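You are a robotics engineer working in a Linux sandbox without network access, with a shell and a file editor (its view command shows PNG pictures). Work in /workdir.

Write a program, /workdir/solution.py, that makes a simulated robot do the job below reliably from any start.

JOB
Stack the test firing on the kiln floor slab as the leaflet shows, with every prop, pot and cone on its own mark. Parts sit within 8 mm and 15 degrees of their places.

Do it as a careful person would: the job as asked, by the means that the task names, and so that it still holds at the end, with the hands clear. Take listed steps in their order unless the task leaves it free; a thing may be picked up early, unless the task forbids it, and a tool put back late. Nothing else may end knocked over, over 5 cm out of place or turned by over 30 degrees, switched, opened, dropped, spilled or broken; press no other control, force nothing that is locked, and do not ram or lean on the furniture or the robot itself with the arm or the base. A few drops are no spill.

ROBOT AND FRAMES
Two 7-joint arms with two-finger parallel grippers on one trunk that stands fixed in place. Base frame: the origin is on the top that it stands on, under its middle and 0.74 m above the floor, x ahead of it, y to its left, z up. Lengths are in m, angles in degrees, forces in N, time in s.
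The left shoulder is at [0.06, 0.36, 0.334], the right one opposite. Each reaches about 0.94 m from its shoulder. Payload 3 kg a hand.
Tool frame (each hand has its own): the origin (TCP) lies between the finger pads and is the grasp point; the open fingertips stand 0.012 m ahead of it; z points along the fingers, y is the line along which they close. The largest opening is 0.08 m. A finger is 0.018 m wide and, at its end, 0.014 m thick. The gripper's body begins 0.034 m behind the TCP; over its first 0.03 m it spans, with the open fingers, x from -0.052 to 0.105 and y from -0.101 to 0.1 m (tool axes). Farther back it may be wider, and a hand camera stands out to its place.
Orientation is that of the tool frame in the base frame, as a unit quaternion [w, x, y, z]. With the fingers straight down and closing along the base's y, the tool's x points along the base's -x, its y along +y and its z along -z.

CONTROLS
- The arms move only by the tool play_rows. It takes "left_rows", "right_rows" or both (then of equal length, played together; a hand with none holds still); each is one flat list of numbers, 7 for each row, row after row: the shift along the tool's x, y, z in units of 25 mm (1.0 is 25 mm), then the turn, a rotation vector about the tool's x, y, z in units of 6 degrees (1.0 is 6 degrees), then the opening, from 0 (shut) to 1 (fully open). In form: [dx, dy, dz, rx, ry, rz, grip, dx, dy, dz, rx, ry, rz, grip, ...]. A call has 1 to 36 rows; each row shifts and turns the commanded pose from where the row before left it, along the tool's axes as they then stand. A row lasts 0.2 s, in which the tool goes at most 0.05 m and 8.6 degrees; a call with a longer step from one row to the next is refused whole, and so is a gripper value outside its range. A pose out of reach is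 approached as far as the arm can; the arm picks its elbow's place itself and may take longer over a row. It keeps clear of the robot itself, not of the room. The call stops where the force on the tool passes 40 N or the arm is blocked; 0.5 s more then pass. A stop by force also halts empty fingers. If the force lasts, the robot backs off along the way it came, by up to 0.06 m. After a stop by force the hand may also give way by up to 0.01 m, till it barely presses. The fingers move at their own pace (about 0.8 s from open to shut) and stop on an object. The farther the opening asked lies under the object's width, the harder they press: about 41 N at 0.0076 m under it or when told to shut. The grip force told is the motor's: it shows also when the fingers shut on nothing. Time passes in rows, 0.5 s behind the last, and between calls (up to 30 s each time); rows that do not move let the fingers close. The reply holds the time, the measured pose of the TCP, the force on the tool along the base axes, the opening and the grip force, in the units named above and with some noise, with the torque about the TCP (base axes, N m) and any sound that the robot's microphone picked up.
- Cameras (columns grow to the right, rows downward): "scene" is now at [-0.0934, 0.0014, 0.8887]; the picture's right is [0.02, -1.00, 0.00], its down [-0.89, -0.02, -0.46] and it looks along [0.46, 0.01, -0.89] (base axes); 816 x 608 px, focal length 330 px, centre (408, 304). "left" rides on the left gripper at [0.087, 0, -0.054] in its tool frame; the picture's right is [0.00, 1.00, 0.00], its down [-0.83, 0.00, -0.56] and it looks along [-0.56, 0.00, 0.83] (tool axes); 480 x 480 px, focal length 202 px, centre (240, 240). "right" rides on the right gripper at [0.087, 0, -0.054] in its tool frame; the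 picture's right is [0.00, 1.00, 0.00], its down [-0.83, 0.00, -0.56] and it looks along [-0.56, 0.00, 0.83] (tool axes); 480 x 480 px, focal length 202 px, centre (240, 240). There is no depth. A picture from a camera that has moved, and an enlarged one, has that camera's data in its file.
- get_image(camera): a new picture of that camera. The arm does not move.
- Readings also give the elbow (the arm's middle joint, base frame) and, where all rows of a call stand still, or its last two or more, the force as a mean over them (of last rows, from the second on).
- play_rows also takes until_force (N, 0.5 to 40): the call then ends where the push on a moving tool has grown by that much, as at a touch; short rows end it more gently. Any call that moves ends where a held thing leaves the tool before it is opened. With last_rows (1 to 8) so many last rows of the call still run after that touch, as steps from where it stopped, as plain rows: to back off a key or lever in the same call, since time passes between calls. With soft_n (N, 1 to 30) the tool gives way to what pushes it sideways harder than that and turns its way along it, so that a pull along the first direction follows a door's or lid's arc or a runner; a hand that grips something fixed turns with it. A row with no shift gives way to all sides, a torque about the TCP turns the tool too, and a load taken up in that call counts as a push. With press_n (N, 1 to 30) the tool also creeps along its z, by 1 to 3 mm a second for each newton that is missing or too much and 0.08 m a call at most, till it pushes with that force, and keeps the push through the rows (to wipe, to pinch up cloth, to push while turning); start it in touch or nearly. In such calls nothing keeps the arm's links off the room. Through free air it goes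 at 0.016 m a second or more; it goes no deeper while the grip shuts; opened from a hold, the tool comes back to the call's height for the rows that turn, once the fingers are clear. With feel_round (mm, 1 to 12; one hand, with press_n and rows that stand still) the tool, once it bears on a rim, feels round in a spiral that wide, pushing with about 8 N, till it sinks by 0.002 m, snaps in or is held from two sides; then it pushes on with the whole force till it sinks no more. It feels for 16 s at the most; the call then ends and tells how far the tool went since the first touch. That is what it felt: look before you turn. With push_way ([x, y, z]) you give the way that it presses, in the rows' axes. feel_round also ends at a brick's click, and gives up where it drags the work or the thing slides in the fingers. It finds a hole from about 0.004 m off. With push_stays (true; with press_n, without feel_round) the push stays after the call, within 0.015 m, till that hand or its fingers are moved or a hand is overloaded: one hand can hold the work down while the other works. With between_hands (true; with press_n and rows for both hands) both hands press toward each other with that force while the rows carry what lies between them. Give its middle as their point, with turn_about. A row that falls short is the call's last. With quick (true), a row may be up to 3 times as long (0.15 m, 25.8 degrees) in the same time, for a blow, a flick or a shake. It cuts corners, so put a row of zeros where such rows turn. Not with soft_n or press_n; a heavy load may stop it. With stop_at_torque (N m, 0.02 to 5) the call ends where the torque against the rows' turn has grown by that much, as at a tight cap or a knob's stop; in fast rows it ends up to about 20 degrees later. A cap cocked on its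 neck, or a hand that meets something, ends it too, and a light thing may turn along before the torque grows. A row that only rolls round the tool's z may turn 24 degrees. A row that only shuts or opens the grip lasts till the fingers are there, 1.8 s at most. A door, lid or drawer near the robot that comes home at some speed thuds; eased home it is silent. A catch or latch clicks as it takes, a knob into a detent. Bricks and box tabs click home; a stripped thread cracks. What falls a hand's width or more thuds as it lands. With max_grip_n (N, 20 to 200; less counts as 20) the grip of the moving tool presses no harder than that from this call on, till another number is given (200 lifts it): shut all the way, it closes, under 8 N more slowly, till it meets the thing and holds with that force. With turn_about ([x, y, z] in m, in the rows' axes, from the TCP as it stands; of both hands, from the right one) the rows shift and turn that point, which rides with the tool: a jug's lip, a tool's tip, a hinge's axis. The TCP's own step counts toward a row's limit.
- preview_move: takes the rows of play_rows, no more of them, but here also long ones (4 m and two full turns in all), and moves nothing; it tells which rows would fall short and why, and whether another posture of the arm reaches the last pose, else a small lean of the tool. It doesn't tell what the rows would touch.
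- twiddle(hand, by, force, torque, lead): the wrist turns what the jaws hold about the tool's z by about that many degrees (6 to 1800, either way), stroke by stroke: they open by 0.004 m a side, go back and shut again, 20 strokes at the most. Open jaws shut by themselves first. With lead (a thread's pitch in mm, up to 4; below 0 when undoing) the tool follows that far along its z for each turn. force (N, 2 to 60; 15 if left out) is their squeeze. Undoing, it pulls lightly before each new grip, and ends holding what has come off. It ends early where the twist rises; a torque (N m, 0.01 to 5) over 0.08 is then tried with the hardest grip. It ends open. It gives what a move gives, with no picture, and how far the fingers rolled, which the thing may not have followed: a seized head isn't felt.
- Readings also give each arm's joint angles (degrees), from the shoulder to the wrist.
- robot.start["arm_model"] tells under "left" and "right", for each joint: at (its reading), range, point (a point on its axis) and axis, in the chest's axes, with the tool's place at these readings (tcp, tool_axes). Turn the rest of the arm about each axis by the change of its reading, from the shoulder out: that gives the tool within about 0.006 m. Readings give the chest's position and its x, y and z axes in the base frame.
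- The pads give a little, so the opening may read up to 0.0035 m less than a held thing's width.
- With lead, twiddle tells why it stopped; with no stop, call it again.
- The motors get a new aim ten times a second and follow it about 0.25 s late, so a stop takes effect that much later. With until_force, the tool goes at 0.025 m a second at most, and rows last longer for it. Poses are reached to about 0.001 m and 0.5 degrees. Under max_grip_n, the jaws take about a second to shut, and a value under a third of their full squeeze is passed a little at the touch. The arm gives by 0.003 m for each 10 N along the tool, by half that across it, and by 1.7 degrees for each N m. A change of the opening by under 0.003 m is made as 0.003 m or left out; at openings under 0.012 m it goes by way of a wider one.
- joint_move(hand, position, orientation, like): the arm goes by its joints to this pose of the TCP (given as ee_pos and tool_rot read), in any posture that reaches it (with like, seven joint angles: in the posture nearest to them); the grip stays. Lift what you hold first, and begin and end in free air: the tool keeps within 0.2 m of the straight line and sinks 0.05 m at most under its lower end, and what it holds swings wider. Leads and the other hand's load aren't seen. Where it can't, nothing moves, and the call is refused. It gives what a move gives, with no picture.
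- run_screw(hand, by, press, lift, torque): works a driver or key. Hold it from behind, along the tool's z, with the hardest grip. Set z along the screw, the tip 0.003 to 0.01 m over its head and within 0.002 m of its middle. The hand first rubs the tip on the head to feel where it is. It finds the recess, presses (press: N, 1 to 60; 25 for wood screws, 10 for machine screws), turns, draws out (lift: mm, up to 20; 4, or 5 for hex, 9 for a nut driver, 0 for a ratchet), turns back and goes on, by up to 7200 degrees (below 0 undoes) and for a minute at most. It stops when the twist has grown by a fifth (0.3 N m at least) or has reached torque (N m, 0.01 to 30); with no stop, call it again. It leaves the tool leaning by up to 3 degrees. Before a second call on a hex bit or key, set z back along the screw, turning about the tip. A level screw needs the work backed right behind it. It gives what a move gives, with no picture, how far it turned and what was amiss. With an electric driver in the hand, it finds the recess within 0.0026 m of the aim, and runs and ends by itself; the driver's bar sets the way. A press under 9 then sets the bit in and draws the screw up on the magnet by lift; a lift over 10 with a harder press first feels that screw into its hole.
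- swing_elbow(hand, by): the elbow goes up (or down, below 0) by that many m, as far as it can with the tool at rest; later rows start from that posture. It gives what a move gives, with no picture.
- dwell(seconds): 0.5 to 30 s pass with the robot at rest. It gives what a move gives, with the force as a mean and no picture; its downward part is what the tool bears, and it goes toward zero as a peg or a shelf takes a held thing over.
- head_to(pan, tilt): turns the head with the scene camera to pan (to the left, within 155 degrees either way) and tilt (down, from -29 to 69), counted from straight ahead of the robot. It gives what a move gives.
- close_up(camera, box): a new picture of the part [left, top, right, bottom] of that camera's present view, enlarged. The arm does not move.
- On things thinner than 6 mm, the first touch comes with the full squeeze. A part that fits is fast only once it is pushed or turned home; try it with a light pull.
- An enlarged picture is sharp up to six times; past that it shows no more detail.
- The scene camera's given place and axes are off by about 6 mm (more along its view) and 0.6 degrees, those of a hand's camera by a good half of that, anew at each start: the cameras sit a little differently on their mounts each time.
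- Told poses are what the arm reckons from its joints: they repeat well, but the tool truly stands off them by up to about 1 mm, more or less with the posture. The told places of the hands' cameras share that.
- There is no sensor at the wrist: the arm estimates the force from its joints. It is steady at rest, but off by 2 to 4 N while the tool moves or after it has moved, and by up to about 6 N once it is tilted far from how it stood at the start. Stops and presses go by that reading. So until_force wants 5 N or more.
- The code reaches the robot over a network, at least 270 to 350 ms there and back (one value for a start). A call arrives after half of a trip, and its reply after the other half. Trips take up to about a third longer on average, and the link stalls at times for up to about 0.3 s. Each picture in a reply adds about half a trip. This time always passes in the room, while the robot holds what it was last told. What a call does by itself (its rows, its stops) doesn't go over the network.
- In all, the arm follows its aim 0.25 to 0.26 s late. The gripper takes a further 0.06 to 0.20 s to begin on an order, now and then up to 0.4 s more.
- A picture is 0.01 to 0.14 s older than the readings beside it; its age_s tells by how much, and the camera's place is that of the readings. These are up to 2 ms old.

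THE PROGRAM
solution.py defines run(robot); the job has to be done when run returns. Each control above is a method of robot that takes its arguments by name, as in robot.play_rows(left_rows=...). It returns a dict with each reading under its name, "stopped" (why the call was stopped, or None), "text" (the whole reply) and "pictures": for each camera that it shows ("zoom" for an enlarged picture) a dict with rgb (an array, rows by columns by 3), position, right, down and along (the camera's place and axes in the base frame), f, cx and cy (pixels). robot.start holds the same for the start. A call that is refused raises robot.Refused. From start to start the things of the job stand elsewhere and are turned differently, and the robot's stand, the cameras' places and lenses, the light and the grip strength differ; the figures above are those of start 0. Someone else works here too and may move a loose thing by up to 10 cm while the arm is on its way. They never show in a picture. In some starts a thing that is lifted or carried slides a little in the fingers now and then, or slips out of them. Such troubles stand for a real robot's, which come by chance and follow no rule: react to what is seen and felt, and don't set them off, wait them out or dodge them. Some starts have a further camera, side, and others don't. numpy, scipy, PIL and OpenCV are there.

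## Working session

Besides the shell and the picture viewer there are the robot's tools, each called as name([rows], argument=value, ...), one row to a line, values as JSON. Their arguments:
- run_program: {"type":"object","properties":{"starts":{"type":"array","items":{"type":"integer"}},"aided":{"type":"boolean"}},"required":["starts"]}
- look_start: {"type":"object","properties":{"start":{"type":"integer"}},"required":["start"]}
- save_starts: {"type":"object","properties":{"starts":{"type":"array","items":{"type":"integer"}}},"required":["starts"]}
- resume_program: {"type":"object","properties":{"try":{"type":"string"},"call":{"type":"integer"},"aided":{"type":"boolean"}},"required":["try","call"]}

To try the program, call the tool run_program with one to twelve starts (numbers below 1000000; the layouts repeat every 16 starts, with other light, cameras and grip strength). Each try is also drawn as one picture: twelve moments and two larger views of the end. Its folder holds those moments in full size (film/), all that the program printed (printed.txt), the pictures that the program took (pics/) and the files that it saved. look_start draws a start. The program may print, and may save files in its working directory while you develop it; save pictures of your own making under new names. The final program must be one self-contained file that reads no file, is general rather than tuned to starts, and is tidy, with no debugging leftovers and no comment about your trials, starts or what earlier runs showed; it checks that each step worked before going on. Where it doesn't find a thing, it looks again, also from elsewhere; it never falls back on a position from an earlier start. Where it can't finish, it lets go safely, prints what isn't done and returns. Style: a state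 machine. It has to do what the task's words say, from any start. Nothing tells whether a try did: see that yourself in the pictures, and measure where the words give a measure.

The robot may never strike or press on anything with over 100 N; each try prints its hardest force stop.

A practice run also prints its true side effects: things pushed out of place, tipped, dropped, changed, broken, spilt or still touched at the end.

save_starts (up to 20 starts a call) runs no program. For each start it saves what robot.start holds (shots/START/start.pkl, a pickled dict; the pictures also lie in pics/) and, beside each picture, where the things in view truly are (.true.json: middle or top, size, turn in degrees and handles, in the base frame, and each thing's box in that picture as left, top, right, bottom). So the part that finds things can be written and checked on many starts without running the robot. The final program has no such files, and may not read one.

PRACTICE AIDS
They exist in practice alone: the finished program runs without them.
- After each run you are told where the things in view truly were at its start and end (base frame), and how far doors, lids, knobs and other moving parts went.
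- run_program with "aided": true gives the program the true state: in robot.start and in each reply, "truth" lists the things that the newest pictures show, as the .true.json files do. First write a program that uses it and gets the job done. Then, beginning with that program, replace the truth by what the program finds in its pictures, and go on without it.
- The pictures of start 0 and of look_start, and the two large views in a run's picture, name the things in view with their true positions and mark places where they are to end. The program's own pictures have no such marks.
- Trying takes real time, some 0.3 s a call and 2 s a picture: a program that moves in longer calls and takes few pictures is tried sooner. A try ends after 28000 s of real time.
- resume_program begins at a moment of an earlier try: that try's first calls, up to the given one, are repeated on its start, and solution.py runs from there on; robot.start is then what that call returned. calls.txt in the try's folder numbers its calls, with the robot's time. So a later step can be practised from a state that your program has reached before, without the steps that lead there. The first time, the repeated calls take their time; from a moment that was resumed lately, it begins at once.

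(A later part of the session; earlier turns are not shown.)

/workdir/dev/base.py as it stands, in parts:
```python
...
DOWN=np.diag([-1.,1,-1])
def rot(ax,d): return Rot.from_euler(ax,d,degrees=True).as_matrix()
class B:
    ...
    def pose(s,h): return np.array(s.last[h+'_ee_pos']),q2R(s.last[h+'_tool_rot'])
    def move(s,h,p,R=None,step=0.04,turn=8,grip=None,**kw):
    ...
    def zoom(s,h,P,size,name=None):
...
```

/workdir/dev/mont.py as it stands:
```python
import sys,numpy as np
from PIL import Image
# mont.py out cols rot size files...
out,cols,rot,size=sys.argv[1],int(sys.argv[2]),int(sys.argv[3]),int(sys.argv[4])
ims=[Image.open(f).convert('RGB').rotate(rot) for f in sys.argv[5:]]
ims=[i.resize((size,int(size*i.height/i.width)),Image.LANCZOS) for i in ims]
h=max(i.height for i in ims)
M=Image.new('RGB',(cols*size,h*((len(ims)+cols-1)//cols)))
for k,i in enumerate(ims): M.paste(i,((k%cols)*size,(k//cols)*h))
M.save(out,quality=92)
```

View /workdir/dev/m.jpg

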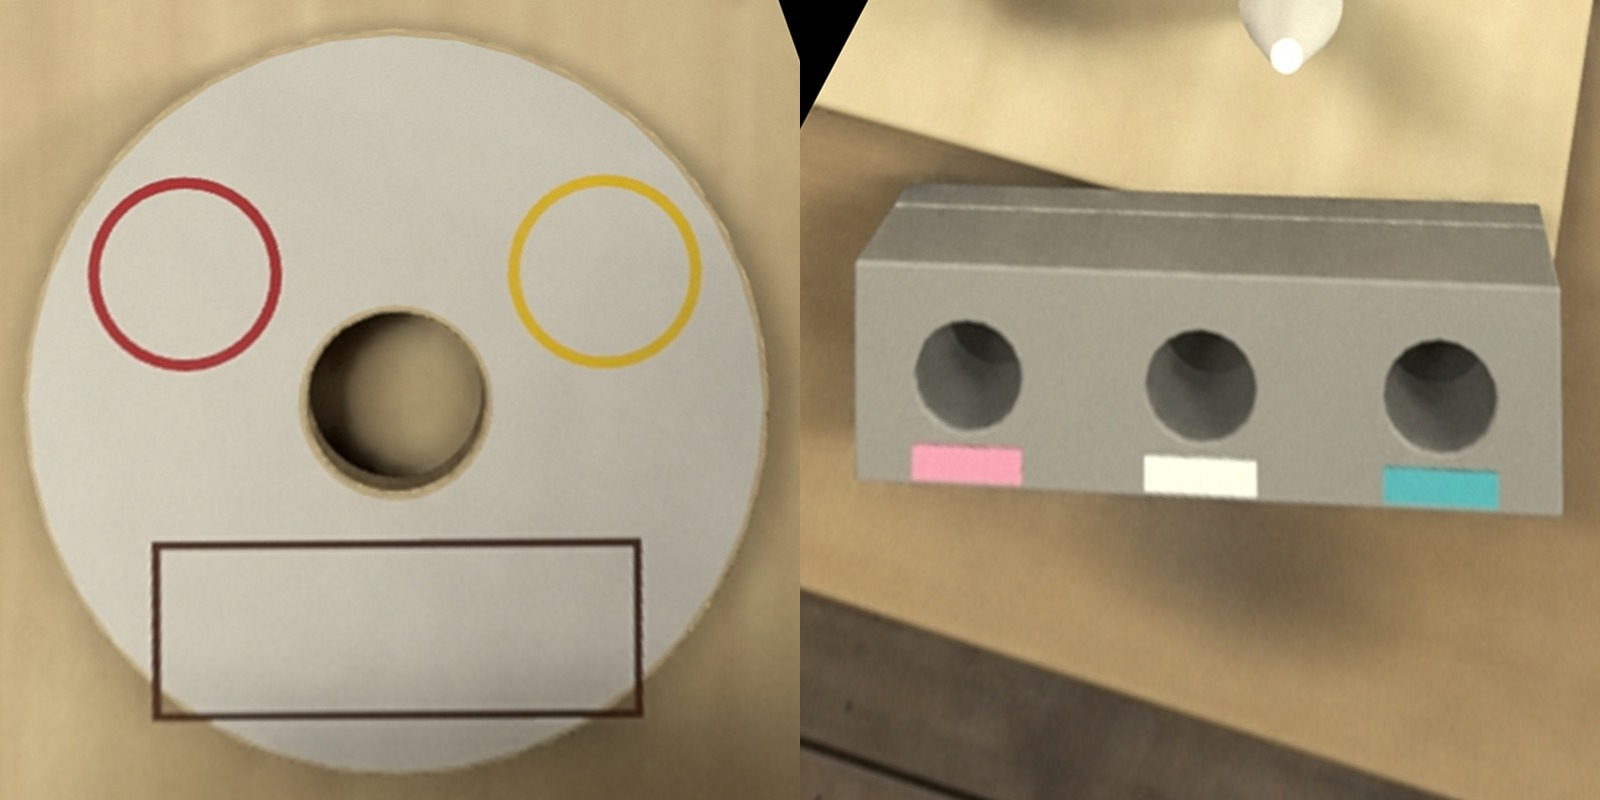

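```bash
cd /workdir
cat dev/base.py > solution.py; cat >> solution.py <<'EOF'
def run(robot):
    b=B(robot)
    T=robot.start['truth']
    def get(n,i=0): return [t for t in T if n in t['name']][i]
    S=get('slab'); Sc=np.array(S['centre']); sy=S['yaw']-90; Rs=rot('z',sy)
    def at(x,y,z): return np.r_[Sc[:2],0]+Rs@[x,y,z]
    def still(h,g=None,n=2,**kw):
        if g is not None: b.grip[h]=g
        b.last=robot.play_rows(**{h+'_rows':([0]*6+[b.grip[h]])*n},**kw)
    def cal(h):
        for a in (-70,0,70):
            Ra=rot('z',a)@DOWN@rot('y',0 if a else 20)
            b.move(h,Sc+[0,0,0.17]+rot('z',a)@[0.05,0,0],Ra); still(h)
            b.zoom(h,Sc,0.27,f'cal_{h}_{a}')
    def say(tag,h):
        r=b.last; print(tag,r['t'],r[h+'_ee_pos'],r[h+'_width'],r[h+'_grip_force'],r[h+'_wrist_force'],[l for l in r['text'].split('\n') if 'sound' in l or 'heard' in l])
    def pp(h,name,p,yaw,q,yaw2,w,show=False,hover=0.01):
        R=rot('z',yaw)@DOWN; R2=rot('z',yaw2)@DOWN; p=np.array(p)
        b.move(h,[p[0],p[1],0.2],R,grip=min(1,(w+0.014)/0.08))
        b.move(h,p+[0,0,0.07],R); still(h)
        b.zoom(h,p,0.2 if w>0.05 else 0.12,name+'_a')
        b.move(h,p,R,step=0.015)
        still(h,0,max_grip_n=20 if w<0.05 else 200); say(name+' grip',h)
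        b.move(h,[p[0],p[1],0.2],R); say('  lift',h)
        if show:
            b.move(h,[0.55,0.1,0.36],rot('z',90)@DOWN); still(h)
            b.zoom('right',[0.55,0.1,0.35],0.075,name+'_s'); print('  shown',b.pose(h)[0])
        b.move(h,[q[0],q[1],0.2],R2)
        b.move(h,q+[0,0,hover],R2,step=0.02); still(h)
        b.zoom(h,q,0.2 if w>0.05 else 0.12,name+'_b')
        b.move(h,q,R2,step=0.002,until_force=7); say('  put',h); print('  want',q)
        still(h,min(1,(w+0.01)/0.08))
        b.move(h,[q[0],q[1],0.2],R2,step=0.02)
    def top(n,dz,i=0):
        t=get(n,i); return [t['centre'][0],t['centre'][1],t['foot_top_z'][0]+dz]
    def watch():
        b.move('right',[0.55,-0.2,0.30],rot('z',90)@DOWN)
        b.move('right',[0.55,-0.1,0.392],rot('z',90)@DOWN@rot('y',-56))
    b.move('left',[0.5,0.45,0.3]); cal('right'); b.move('right',[0.55,-0.4,0.3]); cal('left'); b.move('left',[0.5,0.3,0.3],DOWN)
    pp('right','blue',top('blue',0.028),0,at(-.027,.047,.018+.028),sy,0.033)
    watch()
    def showonly(n,dz,w,yaw=0):
        h='left';p=np.array(top(n,dz));R=rot('z',yaw)@DOWN
        b.move(h,[p[0],p[1],0.2],R,grip=(w+0.014)/0.08); b.move(h,p,R,step=0.02); still(h,0,max_grip_n=20); say(n+' show',h)
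        b.move(h,[p[0],p[1],0.2],R); b.move(h,[0.55,0.25,0.36],rot('z',-90)@DOWN); b.move(h,[0.55,0.1,0.36]); still(h)
        b.zoom('right',[0.55,0.1,0.35],0.075,n.split()[0]+'_s'); print('  shown',b.pose(h)[0])
        b.move(h,[0.55,0.25,0.36]);b.move(h,[p[0],p[1],0.2],R); b.move(h,p+[0,0,0.01],R,step=0.02);b.move(h,p,R,step=0.003); still(h,(w+0.014)/0.08); b.move(h,[p[0],p[1],0.2],R)
    showonly('red',0.033,0.039); showonly('yellow brush',0.028,0.033); showonly('pink',0.028,0.013,90)
    b.move('right',[0.55,-0.4,0.3],DOWN)
    pp('left','green',top('green',0.024),0,at(-.027,-.047,.018+.024),sy,0.034)
    b.move('left',[0.5,0.45,0.3])
    for i,(x,y,a) in enumerate([(-.056,0,90),(.028,.0485,0),(.028,-.0485,0)]):
        pp('right',f'prop{i}',top('prop',0.046,i),0,at(x,y,.018+.046),sy+a,0.028)
    t=get('shelf'); y=t['yaw']-90
    pp('right','shelf',np.array(t['centre'])+rot('z',y)@[0,-0.0465,0.0],y,at(0,-0.0465,0.082),sy,0.057)
    b.move('right',[0.55,-0.4,0.3],DOWN)
    t=get('holder'); y=t['yaw']-90
    pp('left','holder',np.array(t['centre'])+[0,0,0.007],y+90,at(0.046,0,0.086+0.015),sy+90,0.028)
    for n,y in (('teal',0.03),('white',0),('pink',-0.03)):
        pp('left',n,top(n,0.028),90,at(0.046,y,0.090+0.028),sy+90,0.013,hover=0.017)
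    pp('left','yellow',top('yellow brush',0.028),0,at(-.026,.042,.086+.028),sy,0.033)
    pp('left','red',top('red',0.033),0,at(-.026,-.042,.086+.033),sy,0.039)
    b.zoom('left',at(0,0,0.1),0.2,'end')
EOF
```

```text
(no output)
```

run_program(starts=[3,19,35,51], aided=true)

```text
start 3: the program ran to its end; ended at 439 s after 243 calls; force stops 1, the hardest at 43 N; side effects: none; picture: runs/008_start3/film.png
truly, at the start (base frame, m): kiln floor slab middle [0.45, 0.023, 0.009], turned 88.0 degrees; kiln prop middle [0.612, -0.359, 0.03], turned -161.0 degrees; kiln prop middle [0.689, -0.156, 0.03], turned -64.0 degrees; kiln prop middle [0.635, -0.203, 0.039], turned 127.0 degrees; round kiln shelf middle [0.47, -0.231, 0.033], turned 91.0 degrees; green bud vase middle [0.647, 0.068, 0.024], turned 33.0 degrees; blue test beaker middle [0.612, -0.03, 0.02], turned -133.0 degrees; red thumb pot middle [0.469, 0.408, 0.019], turned 52.0 degrees; yellow brush jar middle [0.666, 0.352, 0.021], turned 29.0 degrees; cone holder middle [0.357, 0.276, 0.017], turned -73.0 degrees; pink firing cone middle [0.588, 0.243, 0.037], turned 90.0 degrees; white firing cone middle [0.587, 0.298, 0.037], turned 90.0 degrees; teal firing cone middle [0.588, 0.188, 0.037], turned 90.0 degrees; test ware board middle [0.488, 0.242, 0.005], turned 90.0 degrees; kiln furniture board middle [0.512, -0.23, 0.015], turned 91.0 degrees; yellow painting shirt middle [0.261, 0.48, 0.033], its own corners (two of the hem, then the upper outer ends) [[0.345, 0.49, 0.002], [0.275, 0.476, 0.001], [0.216, 0.578, 0.001], [0.321, 0.406, 0.001]], the middle of its top edge [0.174, 0.506, 0.002], 21% lying open
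truly, at the end (base frame, m): kiln floor slab middle [0.45, 0.023, 0.009], turned 88.0 degrees; kiln prop middle [0.394, 0.026, 0.048], turned -73.0 degrees; kiln prop middle [0.48, 0.071, 0.048], turned -67.0 degrees; kiln prop middle [0.476, -0.026, 0.048], turned 125.0 degrees; round kiln shelf middle [0.451, 0.022, 0.082], turned 87.0 degrees; green bud vase middle [0.422, -0.024, 0.042], turned 34.0 degrees; blue test beaker middle [0.424, 0.072, 0.038], turned -135.0 degrees; red thumb pot middle [0.423, -0.018, 0.105], turned 50.0 degrees; yellow brush jar middle [0.423, 0.066, 0.107], turned 28.0 degrees; cone holder middle [0.481, 0.05, 0.094], turned 72.0 degrees; pink firing cone middle [0.541, 0.125, 0.028], turned 88.0 degrees; white firing cone middle [0.526, 0.122, 0.028], turned 88.0 degrees; teal firing cone middle [0.588, 0.188, 0.037], turned 90.0 degrees; firing leaflet middle [0.248, -0.027, 0.133], turned 88.0 degrees; kiln furniture board middle [0.512, -0.23, 0.015], turned 91.0 degrees; test ware board middle [0.488, 0.242, 0.005], turned 90.0 degrees

  lift 227.9 [0.6888, -0.1566, 0.1992] 0.0274 21.6 [0.4, 1.2, -0.3] []
  put 236.6 [0.4801, 0.0708, 0.0637] 0.0274 22.0 [-0.1, 0.3, 2.4] []
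  want [0.47967557 0.07049327 0.064     ]
prop2 grip 251.0 [0.6346, -0.2042, 0.0552] 0.0278 21.8 [-0.8, 1.1, 0.4] []
  lift 252.7 [0.6355, -0.2021, 0.1999] 0.0278 22.0 [0.3, 1.1, -1.1] []
  put 261.1 [0.4757, -0.0261, 0.0641] 0.0278 22.0 [0.5, 0.8, 1.0] []
  want [ 0.47629032 -0.02644764  0.064     ]
shelf grip 274.2 [0.4706, -0.2774, 0.0321] 0.059 21.1 [0.1, 1.1, 1.7] []
  lift 276.2 [0.471, -0.2777, 0.2004] 0.059 22.0 [0.7, 0.6, -2.1] []
STOP stopped in row 5 (right hand): the force on the tool changed by as much as was asked; the commanded pose now lies on the row's line, as far along as the tool got
  put 284.5 [0.449, -0.0233, 0.0877] 0.059 21.8 [-0.2, -0.6, -0.8] []
  want [ 0.44837717 -0.02347167  0.082     ]
holder grip 303.2 [0.3571, 0.2755, 0.0237] 0.0278 22.6 [2.0, 1.2, 3.1] []
STOP stopped in row 2 (left hand): the arm was blocked (arm near the robot's body); the commanded pose is now the measured one
  lift 304.5 [0.3575, 0.2753, 0.0433] 0.0278 22.1 [-0.8, 1.0, 1.4] []
  put 314.9 [0.4813, 0.0506, 0.1804] 0.0278 22.2 [1.3, 0.7, -0.3] []
  want [0.49597198 0.02139462 0.101     ]
teal grip 325.4 [0.5878, 0.1902, 0.1448] 0.0 17.3 [0.7, 1.7, 3.5] []
  lift 326.7 [0.5879, 0.1888, 0.1997] 0.0 17.5 [1.3, 0.9, 2.7] []
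  put 335.1 [0.5495, 0.137, 0.1887] 0.0 17.3 [2.6, -0.1, 2.5] []
  want [0.49701896 0.05137635 0.118     ]
white grip 347.8 [0.5878, 0.2979, 0.0371] 0.0122 21.6 [1.8, 0.8, 1.9] []
  lift 349.7 [0.5867, 0.2987, 0.2003] 0.0122 22.1 [1.5, 1.0, 1.7] []
  put 360.2 [0.5263, 0.1245, 0.1919] 0.0122 22.1 [1.3, 1.9, 4.2] []
  want [0.49597198 0.02139462 0.118     ]
pink grip 371.3 [0.5882, 0.2442, 0.0733] 0.003 22.4 [1.8, 0.3, 2.4] []
  lift 373.0 [0.5881, 0.2433, 0.1999] 0.003 22.4 [2.3, 0.9, 2.3] []
  put 384.1 [0.5408, 0.1289, 0.19] 0.003 22.2 [1.8, 0.9, 3.2] []
  want [ 0.49492499 -0.0085871   0.118     ]
yellow grip 397.6 [0.666, 0.3522, 0.0275] 0.0301 22.4 [0.8, 0.0, 2.3] []
  lift 399.5 [0.6655, 0.3529, 0.2006] 0.0301 21.9 [1.7, 0.6, 1.7] []
  put 408.9 [0.4248, 0.0659, 0.1141] 0.0301 21.8 [2.3, -0.8, 3.3] []
  want [0.42548162 0.0658818  0.114     ]
red grip 423.5 [0.4692, 0.4083, 0.033] 0.0378 21.7 [1.6, -0.2, 3.2] []
  lift 425.4 [0.4678, 0.4076, 0.1994] 0.0378 22.0 [0.9, -0.6, 1.8] []
  put 434.3 [0.4225, -0.0178, 0.1195] 0.0378 22.3 [1.7, 0.3, 3.1] []
  want [ 0.42255006 -0.01806703  0.119     ]

start 19: the program ran to its end; ended at 425 s after 237 calls; force stops 0; side effects: none; picture: runs/008_start19/film.png
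truly, at the start (base frame, m): kiln floor slab middle [0.45, 0.023, 0.009], turned 88.0 degrees; kiln prop middle [0.612, -0.359, 0.03], turned -161.0 degrees; kiln prop middle [0.689, -0.156, 0.03], turned -64.0 degrees; kiln prop middle [0.635, -0.203, 0.039], turned 127.0 degrees; round kiln shelf middle [0.47, -0.231, 0.033], turned 91.0 degrees; green bud vase middle [0.647, 0.068, 0.024], turned 33.0 degrees; blue test beaker middle [0.612, -0.03, 0.02], turned -133.0 degrees; red thumb pot middle [0.469, 0.408, 0.019], turned 52.0 degrees; yellow brush jar middle [0.666, 0.351, 0.021], turned 29.0 degrees; cone holder middle [0.357, 0.276, 0.017], turned -73.0 degrees; pink firing cone middle [0.588, 0.243, 0.037], turned 90.0 degrees; white firing cone middle [0.587, 0.298, 0.037], turned 90.0 degrees; teal firing cone middle [0.588, 0.188, 0.037], turned 90.0 degrees; kiln furniture board middle [0.512, -0.23, 0.015], turned 91.0 degrees; test ware board middle [0.488, 0.242, 0.005], turned 90.0 degrees; firing leaflet middle [0.225, -0.001, 0.133], turned 91.0 degrees
truly, at the end (base frame, m): kiln floor slab middle [0.45, 0.023, 0.009], turned 88.0 degrees; kiln prop middle [0.394, 0.026, 0.048], turned -74.0 degrees; kiln prop middle [0.48, 0.071, 0.048], turned -66.0 degrees; kiln prop middle [0.476, -0.026, 0.048], turned 124.0 degrees; round kiln shelf middle [0.45, 0.022, 0.082], turned 87.0 degrees; green bud vase middle [0.66, 0.118, 0.024], turned 38.0 degrees; blue test beaker middle [0.425, 0.071, 0.038], turned -135.0 degrees; red thumb pot middle [0.423, -0.018, 0.105], turned 51.0 degrees; yellow brush jar middle [0.424, 0.066, 0.107], turned 33.0 degrees; cone holder middle [0.497, 0.022, 0.094], turned 88.0 degrees; pink firing cone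 middle [0.496, -0.008, 0.119], turned 88.0 degrees; white firing cone middle [0.496, 0.022, 0.119], turned 88.0 degrees; teal firing cone middle [0.497, 0.052, 0.119], turned 88.0 degrees; firing leaflet middle [0.225, -0.001, 0.133], turned 91.0 degrees; kiln furniture board middle [0.512, -0.23, 0.015], turned 91.0 degrees; test ware board middle [0.488, 0.242, 0.005], turned 90.0 degrees
279 18.8 [0.6, 0.0, 2.4] []
  lift 247.7 [0.634, -0.203, 0.199] 0.0279 18.9 [-0.9, 0.4, 0.3] []
  put 255.8 [0.4769, -0.0264, 0.064] 0.0279 18.6 [1.0, 1.0, 0.7] []
  want [ 0.47629032 -0.02644764  0.064     ]
shelf grip 268.6 [0.4714, -0.277, 0.0317] 0.0589 29.1 [-1.2, 0.0, 0.2] []
  lift 270.4 [0.4702, -0.2776, 0.2001] 0.0589 28.8 [0.2, -0.3, -2.2] []
  put 278.2 [0.4481, -0.024, 0.0822] 0.0589 28.6 [1.0, -1.4, -0.8] []
  want [ 0.44837717 -0.02347167  0.082     ]
holder grip 294.4 [0.3571, 0.2759, 0.0238] 0.0279 18.6 [0.5, 2.1, -0.1] []
  lift 298.0 [0.3565, 0.2752, 0.1996] 0.0279 17.5 [0.2, 0.7, -1.7] []
STOP stopped in row 6 (left hand): the force on the tool changed by as much as was asked; the commanded pose now lies on the row's line, as far along as the tool got
  put 308.6 [0.4959, 0.0207, 0.105] 0.0279 17.9 [-0.6, 1.8, 1.3] []
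  want [0.49597198 0.02139462 0.101     ]
teal grip 321.2 [0.5887, 0.1879, 0.0371] 0.0123 16.8 [0.3, 1.6, -0.3] []
  lift 322.9 [0.5879, 0.188, 0.2006] 0.0123 16.8 [0.6, 1.3, -1.5] []
  put 330.7 [0.4975, 0.0507, 0.119] 0.0123 16.5 [0.3, 1.1, 1.5] []
  want [0.49701896 0.05137635 0.118     ]
white grip 342.7 [0.5869, 0.2978, 0.0366] 0.0123 17.2 [0.5, 1.4, 1.8] []
  lift 344.5 [0.5873, 0.2988, 0.2013] 0.0122 16.3 [-0.9, 0.3, 0.3] []
STOP stopped in row 9 (left hand): the force on the tool changed by as much as was asked; the commanded pose now lies on the row's line, as far along as the tool got
  put 353.1 [0.4961, 0.0214, 0.1202] 0.0122 16.8 [1.2, 1.7, 2.5] []
  want [0.49597198 0.02139462 0.118     ]
pink grip 365.4 [0.588, 0.243, 0.0373] 0.0123 16.4 [-0.5, 0.4, -1.2] []
  lift 367.2 [0.5887, 0.2433, 0.1998] 0.0123 16.3 [-0.5, 1.8, -0.4] []
  put 375.3 [0.4955, -0.0085, 0.1193] 0.0123 15.8 [0.2, -0.2, 0.8] []
  want [ 0.49492499 -0.0085871   0.118     ]
yellow grip 388.4 [0.6668, 0.3516, 0.0277] 0.0298 19.8 [-0.5, 1.3, -1.3] []
  lift 390.2 [0.6645, 0.3507, 0.2005] 0.0293 17.2 [-0.7, 1.2, -0.7] []
STOP stopped in row 5 (left hand): the force on the tool changed by as much as was asked; the commanded pose now lies on the row's line, as far along as the tool got
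  put 398.2 [0.4254, 0.0656, 0.1167] 0.0293 17.8 [-1.8, 0.1, 0.3] []
  want [0.42548162 0.0658818  0.114     ]
red grip 411.2 [0.4695, 0.4084, 0.0328] 0.0378 17.3 [-0.3, 1.0, 1.8] []
  lift 413.0 [0.4684, 0.4083, 0.1994] 0.0378 17.0 [0.1, 2.9, -0.8] []
  put 421.2 [0.4223, -0.0178, 0.1188] 0.0378 17.1 [-1.2, 0.9, 2.2] []
  want [ 0.42255006 -0.01806703  0.119     ]

start 35: the program ran to its end; ended at 430 s after 243 calls; force stops 0; side effects: none; picture: runs/008_start35/film.png
truly, at the start (base frame, m): kiln floor slab middle [0.45, 0.023, 0.009], turned 88.0 degrees; kiln prop middle [0.612, -0.359, 0.03], turned -161.0 degrees; kiln prop middle [0.689, -0.156, 0.03], turned -64.0 degrees; kiln prop middle [0.635, -0.203, 0.039], turned 127.0 degrees; round kiln shelf middle [0.47, -0.231, 0.033], turned 91.0 degrees; green bud vase middle [0.647, 0.068, 0.024], turned 33.0 degrees; blue test beaker middle [0.612, -0.03, 0.02], turned -133.0 degrees; red thumb pot middle [0.469, 0.408, 0.019], turned 52.0 degrees; yellow brush jar middle [0.666, 0.352, 0.021], turned 29.0 degrees; cone holder middle [0.357, 0.276, 0.017], turned -73.0 degrees; pink firing cone middle [0.588, 0.243, 0.037], turned 90.0 degrees; white firing cone middle [0.587, 0.298, 0.037], turned 90.0 degrees; teal firing cone middle [0.588, 0.188, 0.037], turned 90.0 degrees; kiln furniture board middle [0.512, -0.23, 0.015], turned 91.0 degrees; test ware board middle [0.488, 0.242, 0.005], turned 90.0 degrees
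truly, at the end (base frame, m): kiln floor slab middle [0.45, 0.023, 0.009], turned 88.0 degrees; kiln prop middle [0.395, 0.025, 0.048], turned -73.0 degrees; kiln prop middle [0.48, 0.071, 0.048], turned -67.0 degrees; kiln prop middle [0.477, -0.027, 0.048], turned 125.0 degrees; round kiln shelf middle [0.451, 0.022, 0.082], turned 88.0 degrees; green bud vase middle [0.421, -0.023, 0.042], turned 33.0 degrees; blue test beaker middle [0.425, 0.07, 0.038], turned -135.0 degrees; red thumb pot middle [0.422, -0.018, 0.105], turned 44.0 degrees; yellow brush jar middle [0.425, 0.066, 0.107], turned 27.0 degrees; cone holder middle [0.481, 0.049, 0.094], turned 71.0 degrees; pink firing cone middle [0.541, 0.125, 0.028], turned 83.0 degrees; white firing cone middle [0.526, 0.127, 0.028], turned 88.0 degrees; teal firing cone middle [0.589, 0.188, 0.037], turned 91.0 degrees; firing leaflet middle [0.25, -0.029, 0.133], turned 88.0 degrees; kiln furniture board middle [0.512, -0.23, 0.015], turned 91.0 degrees; test ware board middle [0.488, 0.242, 0.005], turned 91.0 degrees
0642] 0.0276 18.1 [1.4, 0.0, 0.0] []
  want [0.39403411 0.02495437 0.064     ]
prop1 grip 226.1 [0.6892, -0.1554, 0.0458] 0.0273 18.7 [0.5, 0.3, -1.1] []
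  lift 227.8 [0.6877, -0.1566, 0.1998] 0.0273 18.0 [-1.0, 1.2, -1.8] []
  put 236.4 [0.4794, 0.0701, 0.0641] 0.0273 17.6 [0.1, 0.1, -1.7] []
  want [0.47967557 0.07049327 0.064     ]
prop2 grip 249.5 [0.6354, -0.2032, 0.0544] 0.0276 17.8 [-1.2, -0.2, -0.7] []
  lift 251.2 [0.6354, -0.2024, 0.2001] 0.0276 18.1 [0.8, 0.3, -0.9] []
  put 259.2 [0.4769, -0.0264, 0.0645] 0.0276 17.9 [1.1, -0.1, -0.4] []
  want [ 0.47629032 -0.02644764  0.064     ]
shelf grip 272.3 [0.4705, -0.2766, 0.0328] 0.0592 30.5 [-2.0, 1.5, 2.8] []
  lift 274.1 [0.4707, -0.2785, 0.2005] 0.0592 30.2 [0.7, 0.4, -4.9] []
  put 282.3 [0.4486, -0.0229, 0.082] 0.0592 30.1 [0.4, 0.4, -2.7] []
  want [ 0.44837717 -0.02347167  0.082     ]
holder grip 300.6 [0.3577, 0.2751, 0.0238] 0.028 18.0 [-0.3, 0.7, 2.5] []
STOP stopped in row 2 (left hand): the arm was blocked (arm near the robot's body); the commanded pose is now the measured one
  lift 301.9 [0.3581, 0.275, 0.0439] 0.028 18.5 [-0.2, 0.4, 1.1] []
  put 311.9 [0.4812, 0.0504, 0.1805] 0.028 17.6 [0.0, 0.5, -0.4] []
  want [0.49597198 0.02139462 0.101     ]
teal grip 322.8 [0.5879, 0.1904, 0.1455] 0.0 20.8 [0.6, -0.2, 0.9] []
  lift 324.0 [0.588, 0.1873, 0.2003] 0.0 20.4 [-0.1, 1.3, 0.0] []
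  put 332.3 [0.5491, 0.137, 0.1875] 0.0 20.6 [1.5, 0.5, 0.9] []
  want [0.49701896 0.05137635 0.118     ]
white grip 343.9 [0.5868, 0.2972, 0.0374] 0.0123 16.7 [1.0, -0.1, 2.3] []
  lift 345.7 [0.5869, 0.298, 0.1999] 0.0123 16.3 [-1.3, 0.8, 1.3] []
  put 355.2 [0.5262, 0.1255, 0.1914] 0.0123 16.4 [0.1, 1.5, 1.0] []
  want [0.49597198 0.02139462 0.118     ]
pink grip 367.0 [0.5882, 0.2451, 0.0733] 0.0032 18.6 [-0.6, -0.2, 1.0] []
  lift 368.6 [0.5879, 0.2428, 0.1999] 0.0032 18.8 [0.0, 1.0, -0.6] []
  put 378.7 [0.5411, 0.1278, 0.1908] 0.0032 18.8 [0.7, 1.2, 0.2] []
  want [ 0.49492499 -0.0085871   0.118     ]
yellow grip 391.7 [0.6657, 0.3517, 0.0281] 0.0301 17.7 [-1.3, 0.5, 1.3] []
  lift 393.5 [0.6667, 0.3515, 0.2006] 0.0301 17.4 [0.3, 1.1, 0.6] []
  put 401.7 [0.4262, 0.0655, 0.1139] 0.0301 17.5 [-0.1, 0.1, 2.4] []
  want [0.42548162 0.0658818  0.114     ]
red grip 415.1 [0.4687, 0.4083, 0.0326] 0.0374 18.3 [0.1, 0.8, 3.5] []
  lift 416.9 [0.4684, 0.4084, 0.2003] 0.0374 17.3 [0.4, 0.1, 0.6] []
  put 425.5 [0.4222, -0.018, 0.1186] 0.0374 17.8 [0.0, 0.8, 2.4] []
  want [ 0.42255006 -0.01806703  0.119     ]

start 51: the program ran to its end; ended at 443 s after 244 calls; force stops 0; side effects: none; picture: runs/008_start51/film.png
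truly, at the start (base frame, m): kiln floor slab middle [0.45, 0.023, 0.009], turned 88.0 degrees; kiln prop middle [0.612, -0.359, 0.03], turned -161.0 degrees; kiln prop middle [0.689, -0.156, 0.03], turned -64.0 degrees; kiln prop middle [0.635, -0.203, 0.039], turned 127.0 degrees; round kiln shelf middle [0.47, -0.231, 0.033], turned 91.0 degrees; green bud vase middle [0.647, 0.068, 0.024], turned 33.0 degrees; blue test beaker middle [0.612, -0.03, 0.02], turned -133.0 degrees; red thumb pot middle [0.469, 0.408, 0.019], turned 52.0 degrees; yellow brush jar middle [0.666, 0.352, 0.021], turned 29.0 degrees; cone holder middle [0.357, 0.276, 0.017], turned -73.0 degrees; pink firing cone middle [0.588, 0.243, 0.037], turned 90.0 degrees; white firing cone middle [0.587, 0.298, 0.037], turned 90.0 degrees; teal firing cone middle [0.588, 0.188, 0.037], turned 90.0 degrees; kiln furniture board middle [0.512, -0.23, 0.015], turned 91.0 degrees; test ware board middle [0.488, 0.242, 0.005], turned 90.0 degrees; yellow painting shirt middle [0.261, 0.48, 0.033], its own corners (two of the hem, then the upper outer ends) [[0.345, 0.49, 0.002], [0.275, 0.476, 0.001], [0.216, 0.578, 0.001], [0.321, 0.406, 0.001]], the middle of its top edge [0.174, 0.506, 0.002], 21% lying open
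truly, at the end (base frame, m): kiln floor slab middle [0.45, 0.023, 0.009], turned 88.0 degrees; kiln prop middle [0.394, 0.024, 0.048], turned -73.0 degrees; kiln prop middle [0.529, 0.02, 0.048], turned -66.0 degrees; kiln prop middle [0.477, -0.026, 0.048], turned 125.0 degrees; round kiln shelf middle [0.45, 0.023, 0.082], turned 87.0 degrees; green bud vase middle [0.647, 0.068, 0.024], turned 33.0 degrees; blue test beaker middle [0.424, 0.071, 0.038], turned -136.0 degrees; red thumb pot middle [0.47, 0.409, 0.019], turned 52.0 degrees; yellow brush jar middle [0.665, 0.352, 0.021], turned 29.0 degrees; cone holder middle [0.357, 0.276, 0.017], turned -73.0 degrees; pink firing cone middle [0.582, 0.21, 0.015], turned -16.0 degrees; white firing cone middle [0.587, 0.298, 0.037], turned 90.0 degrees; teal firing cone middle [0.498, 0.051, 0.114], turned 88.0 degrees; firing leaflet middle [0.225, -0.001, 0.133], turned 91.0 degrees; test ware board middle [0.488, 0.242, 0.005], turned 90.0 degrees; kiln furniture board middle [0.512, -0.23, 0.015], turned 91.0 degrees
91, 0.0463] 0.0278 19.5 [0.6, -0.8, -1.0] []
  lift 205.9 [0.612, -0.358, 0.1996] 0.0278 19.4 [1.5, -0.1, -1.9] []
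  put 215.3 [0.3941, 0.0244, 0.0645] 0.0278 20.0 [0.7, 0.3, -1.6] []
  want [0.39403411 0.02495437 0.064     ]
prop1 grip 228.8 [0.6881, -0.1554, 0.0461] 0.0273 19.6 [0.4, -0.2, -0.1] []
  lift 230.5 [0.6886, -0.1576, 0.1994] 0.0273 19.8 [0.2, 0.0, -1.5] []
  put 253.4 [0.5286, 0.0192, 0.1996] 0.0273 19.0 [0.6, 0.0, -1.6] []
  want [0.47967557 0.07049327 0.064     ]
prop2 grip 264.7 [0.635, -0.203, 0.0549] 0.0278 20.0 [1.1, 0.0, -0.6] []
  lift 266.3 [0.6336, -0.2024, 0.1996] 0.0278 19.8 [0.3, 1.2, -2.3] []
  put 274.3 [0.4766, -0.0262, 0.0647] 0.0278 19.9 [1.6, -0.1, -1.1] []
  want [ 0.47629032 -0.02644764  0.064     ]
shelf grip 287.3 [0.4707, -0.2775, 0.0331] 0.0591 25.6 [0.0, -0.7, 1.7] []
  lift 289.3 [0.4704, -0.2778, 0.2001] 0.0591 24.8 [1.4, -0.5, -3.7] []
  put 297.4 [0.4486, -0.0225, 0.0825] 0.0591 25.1 [1.6, 0.0, -3.3] []
  want [ 0.44837717 -0.02347167  0.082     ]
holder grip 311.8 [0.5496, 0.1747, 0.1351] 0.0 19.6 [-0.7, -1.6, 1.8] []
  lift 312.8 [0.5496, 0.1747, 0.1351] 0.0 19.4 [-0.6, -1.6, 1.9] []
  put 320.3 [0.4957, 0.0215, 0.1012] 0.0 19.3 [-0.7, -2.3, 1.3] []
  want [0.49597198 0.02139462 0.101     ]
teal grip 332.8 [0.588, 0.1883, 0.037] 0.0122 18.4 [-0.7, -1.5, 3.1] []
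  lift 334.6 [0.587, 0.1882, 0.2005] 0.0122 17.6 [0.0, -3.0, 0.7] []
  put 342.5 [0.4966, 0.0505, 0.1175] 0.0122 18.7 [0.0, -2.2, 1.6] []
  want [0.49701896 0.05137635 0.118     ]
white grip 354.6 [0.5675, 0.2522, 0.1759] 0.0 12.3 [0.2, -1.2, 1.8] []
  lift 355.6 [0.5684, 0.2549, 0.1785] 0.0 12.5 [0.4, -1.3, 0.8] []
  put 363.9 [0.4959, 0.0218, 0.1176] 0.0 12.6 [-0.8, -1.6, 2.0] []
  want [0.49597198 0.02139462 0.118     ]
pink grip 376.1 [0.5827, 0.2346, 0.125] 0.0 15.2 [-0.9, -1.9, 2.2] []
  lift 377.1 [0.5837, 0.237, 0.1529] 0.0 14.3 [-1.2, -1.3, 1.2] []
  put 385.6 [0.4949, -0.0084, 0.1183] 0.0 14.5 [-1.3, -1.6, 2.3] []
  want [ 0.49492499 -0.0085871   0.118     ]
yellow grip 397.1 [0.525, 0.0583, 0.1988] 0.0 19.7 [-0.2, -1.4, 1.7] []
  lift 398.1 [0.5247, 0.059, 0.1987] 0.0 19.2 [-0.5, -1.5, 1.3] []
  put 416.9 [0.4122, 0.0114, 0.1574] 0.0 19.7 [-0.6, -0.8, -0.2] []
  want [0.42548162 0.0658818  0.114     ]
red grip 427.7 [0.4101, 0.019, 0.157] 0.0 0.3 [-0.9, -1.9, -0.3] []
  lift 428.8 [0.4093, 0.0208, 0.157] 0.0 0.8 [-1.2, -2.0, -0.1] []
  put 439.1 [0.4305, 0.0353, 0.1478] 0.0 0.4 [-0.5, -1.9, 1.3] []
  want [ 0.42255006 -0.01806703  0.119     ]
```

```bash
cd /workdir; cut -c1-200 runs/008_start3/printed.txt
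```

```text
blue grip 49.1 [0.6125, -0.0296, 0.0278] 0.0318 22.2 [-1.6, 0.9, 1.6] []
  lift 51.0 [0.6112, -0.0311, 0.1987] 0.0318 21.7 [-0.5, 0.9, 1.7] []
  put 59.6 [0.4249, 0.0716, 0.0458] 0.0318 22.0 [-0.3, -0.2, 4.2] []
  want [0.42465672 0.07091366 0.046     ]
red show 76.0 [0.4694, 0.4084, 0.0334] 0.0378 21.7 [1.2, 0.1, 4.2] []
  shown [0.5485 0.0998 0.3595]
yellow brush show 106.2 [0.667, 0.3513, 0.0277] 0.0302 21.7 [1.2, 0.6, 1.2] []
  shown [0.5502 0.1004 0.3607]
pink show 136.8 [0.5865, 0.2426, 0.0363] 0.0122 22.4 [1.3, 1.8, 0.8] []
STOP stopped in row 10 (left hand): the arm was blocked (upper arm on something outside); the commanded pose is now the measured one
STOP stopped in row 2 (left hand): the arm was blocked (upper arm on something outside); the commanded pose is now the measured one
  shown [0.5746 0.2404 0.2659]
STOP stopped in row 5 (left hand): the arm was blocked (upper arm on something outside); the commanded pose is now the measured one
green grip 172.6 [0.6499, 0.0633, 0.0484] 0.0194 21.8 [1.9, 1.7, 14.6] []
  lift 174.3 [0.6466, 0.0684, 0.1943] 0.0187 22.2 [0.6, 0.4, 0.7] []
STOP stopped in row 8 (left hand): the force on the tool passed its limit at 43 N (the readings are from after the stop); the commanded pose is now the measured one
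STOP stopped in row 3 (left hand): the force on the tool changed by as much as was asked; the commanded pose now lies on the row's line, as far along as the tool got
  put 183.5 [0.4244, -0.0248, 0.0669] 0.0187 22.1 [0.4, 0.7, 3.7] []
  want [ 0.42137617 -0.02302908  0.042     ]
prop0 grip 201.1 [0.6118, -0.3588, 0.0451] 0.0278 21.7 [-0.7, -0.3, 1.0] []
  lift 202.8 [0.6121, -0.3606, 0.1999] 0.0278 22.0 [0.5, 0.5, -0.1] []
  put 212.3 [0.3942, 0.025, 0.0636] 0.0278 22.1 [-0.1, 1.5, 0.3] []
  want [0.39403411 0.02495437 0.064     ]
prop1 grip 226.2 [0.6889, -0.1555, 0.0459] 0.0274 21.5 [-0.4, 0.4, 1.6] []
  lift 227.9 [0.6888, -0.1566, 0.1992] 0.0274 21.6 [0.4, 1.2, -0.3] []
  put 236.6 [0.4801, 0.0708, 0.0637] 0.0274 22.0 [-0.1, 0.3, 2.4] []
  want [0.47967557 0.07049327 0.064     ]
prop2 grip 251.0 [0.6346, -0.2042, 0.0552] 0.0278 21.8 [-0.8, 1.1, 0.4] []
  lift 252.7 [0.6355, -0.2021, 0.1999] 0.0278 22.0 [0.3, 1.1, -1.1] []
  put 261.1 [0.4757, -0.0261, 0.0641] 0.0278 22.0 [0.5, 0.8, 1.0] []
  want [ 0.47629032 -0.02644764  0.064     ]
shelf grip 274.2 [0.4706, -0.2774, 0.0321] 0.059 21.1 [0.1, 1.1, 1.7] []
  lift 276.2 [0.471, -0.2777, 0.2004] 0.059 22.0 [0.7, 0.6, -2.1] []
STOP stopped in row 5 (right hand): the force on the tool changed by as much as was asked; the commanded pose now lies on the row's line, as far along as the tool got
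  put 284.5 [0.449, -0.0233, 0.0877] 0.059 21.8 [-0.2, -0.6, -0.8] []
  want [ 0.44837717 -0.02347167  0.082     ]
holder grip 303.2 [0.3571, 0.2755, 0.0237] 0.0278 22.6 [2.0, 1.2, 3.1] []
STOP stopped in row 2 (left hand): the arm was blocked (arm near the robot's body); the commanded pose is now the measured one
  lift 304.5 [0.3575, 0.2753, 0.0433] 0.0278 22.1 [-0.8, 1.0, 1.4] []
  put 314.9 [0.4813, 0.0506, 0.1804] 0.0278 22.2 [1.3, 0.7, -0.3] []
  want [0.49597198 0.02139462 0.101     ]
teal grip 325.4 [0.5878, 0.1902, 0.1448] 0.0 17.3 [0.7, 1.7, 3.5] []
  lift 326.7 [0.5879, 0.1888, 0.1997] 0.0 17.5 [1.3, 0.9, 2.7] []
  put 335.1 [0.5495, 0.137, 0.1887] 0.0 17.3 [2.6, -0.1, 2.5] []
  want [0.49701896 0.05137635 0.118     ]
white grip 347.8 [0.5878, 0.2979, 0.0371] 0.0122 21.6 [1.8, 0.8, 1.9] []
  lift 349.7 [0.5867, 0.2987, 0.2003] 0.0122 22.1 [1.5, 1.0, 1.7] []
  put 360.2 [0.5263, 0.1245, 0.1919] 0.0122 22.1 [1.3, 1.9, 4.2] []
  want [0.49597198 0.02139462 0.118     ]
pink grip 371.3 [0.5882, 0.2442, 0.0733] 0.003 22.4 [1.8, 0.3, 2.4] []
  lift 373.0 [0.5881, 0.2433, 0.1999] 0.003 22.4 [2.3, 0.9, 2.3] []
  put 384.1 [0.5408, 0.1289, 0.19] 0.003 22.2 [1.8, 0.9, 3.2] []
  want [ 0.49492499 -0.0085871   0.118     ]
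yellow grip 397.6 [0.666, 0.3522, 0.0275] 0.0301 22.4 [0.8, 0.0, 2.3] []
  lift 399.5 [0.6655, 0.3529, 0.2006] 0.0301 21.9 [1.7, 0.6, 1.7] []
  put 408.9 [0.4248, 0.0659, 0.1141] 0.0301 21.8 [2.3, -0.8, 3.3] []
  want [0.42548162 0.0658818  0.114     ]
red grip 423.5 [0.4692, 0.4083, 0.033] 0.0378 21.7 [1.6, -0.2, 3.2] []
  lift 425.4 [0.4678, 0.4076, 0.1994] 0.0378 22.0 [0.9, -0.6, 1.8] []
  put 434.3 [0.4225, -0.0178, 0.1195] 0.0378 22.3 [1.7, 0.3, 3.1] []
  want [ 0.42255006 -0.01806703  0.119     ]
```

```bash
cd /workdir
cd runs/008_start19; python3 ../../dev/mont.py ../../dev/m.jpg 4 180 440 red_s.png yellow_s.png pink_s.png pink_b.png blue_b.png ../008_start35/green_b.png holder_b.png shelf_b.png; grep shown printed.txt; python3 ../../dev/mont.py ../../dev/m2.jpg 1 0 1300 ../008_start3/film.png
```

```text
  shown [0.5505 0.0999 0.3601]
  shown [0.5501 0.1003 0.3609]
  shown [0.549  0.1008 0.3603]
```

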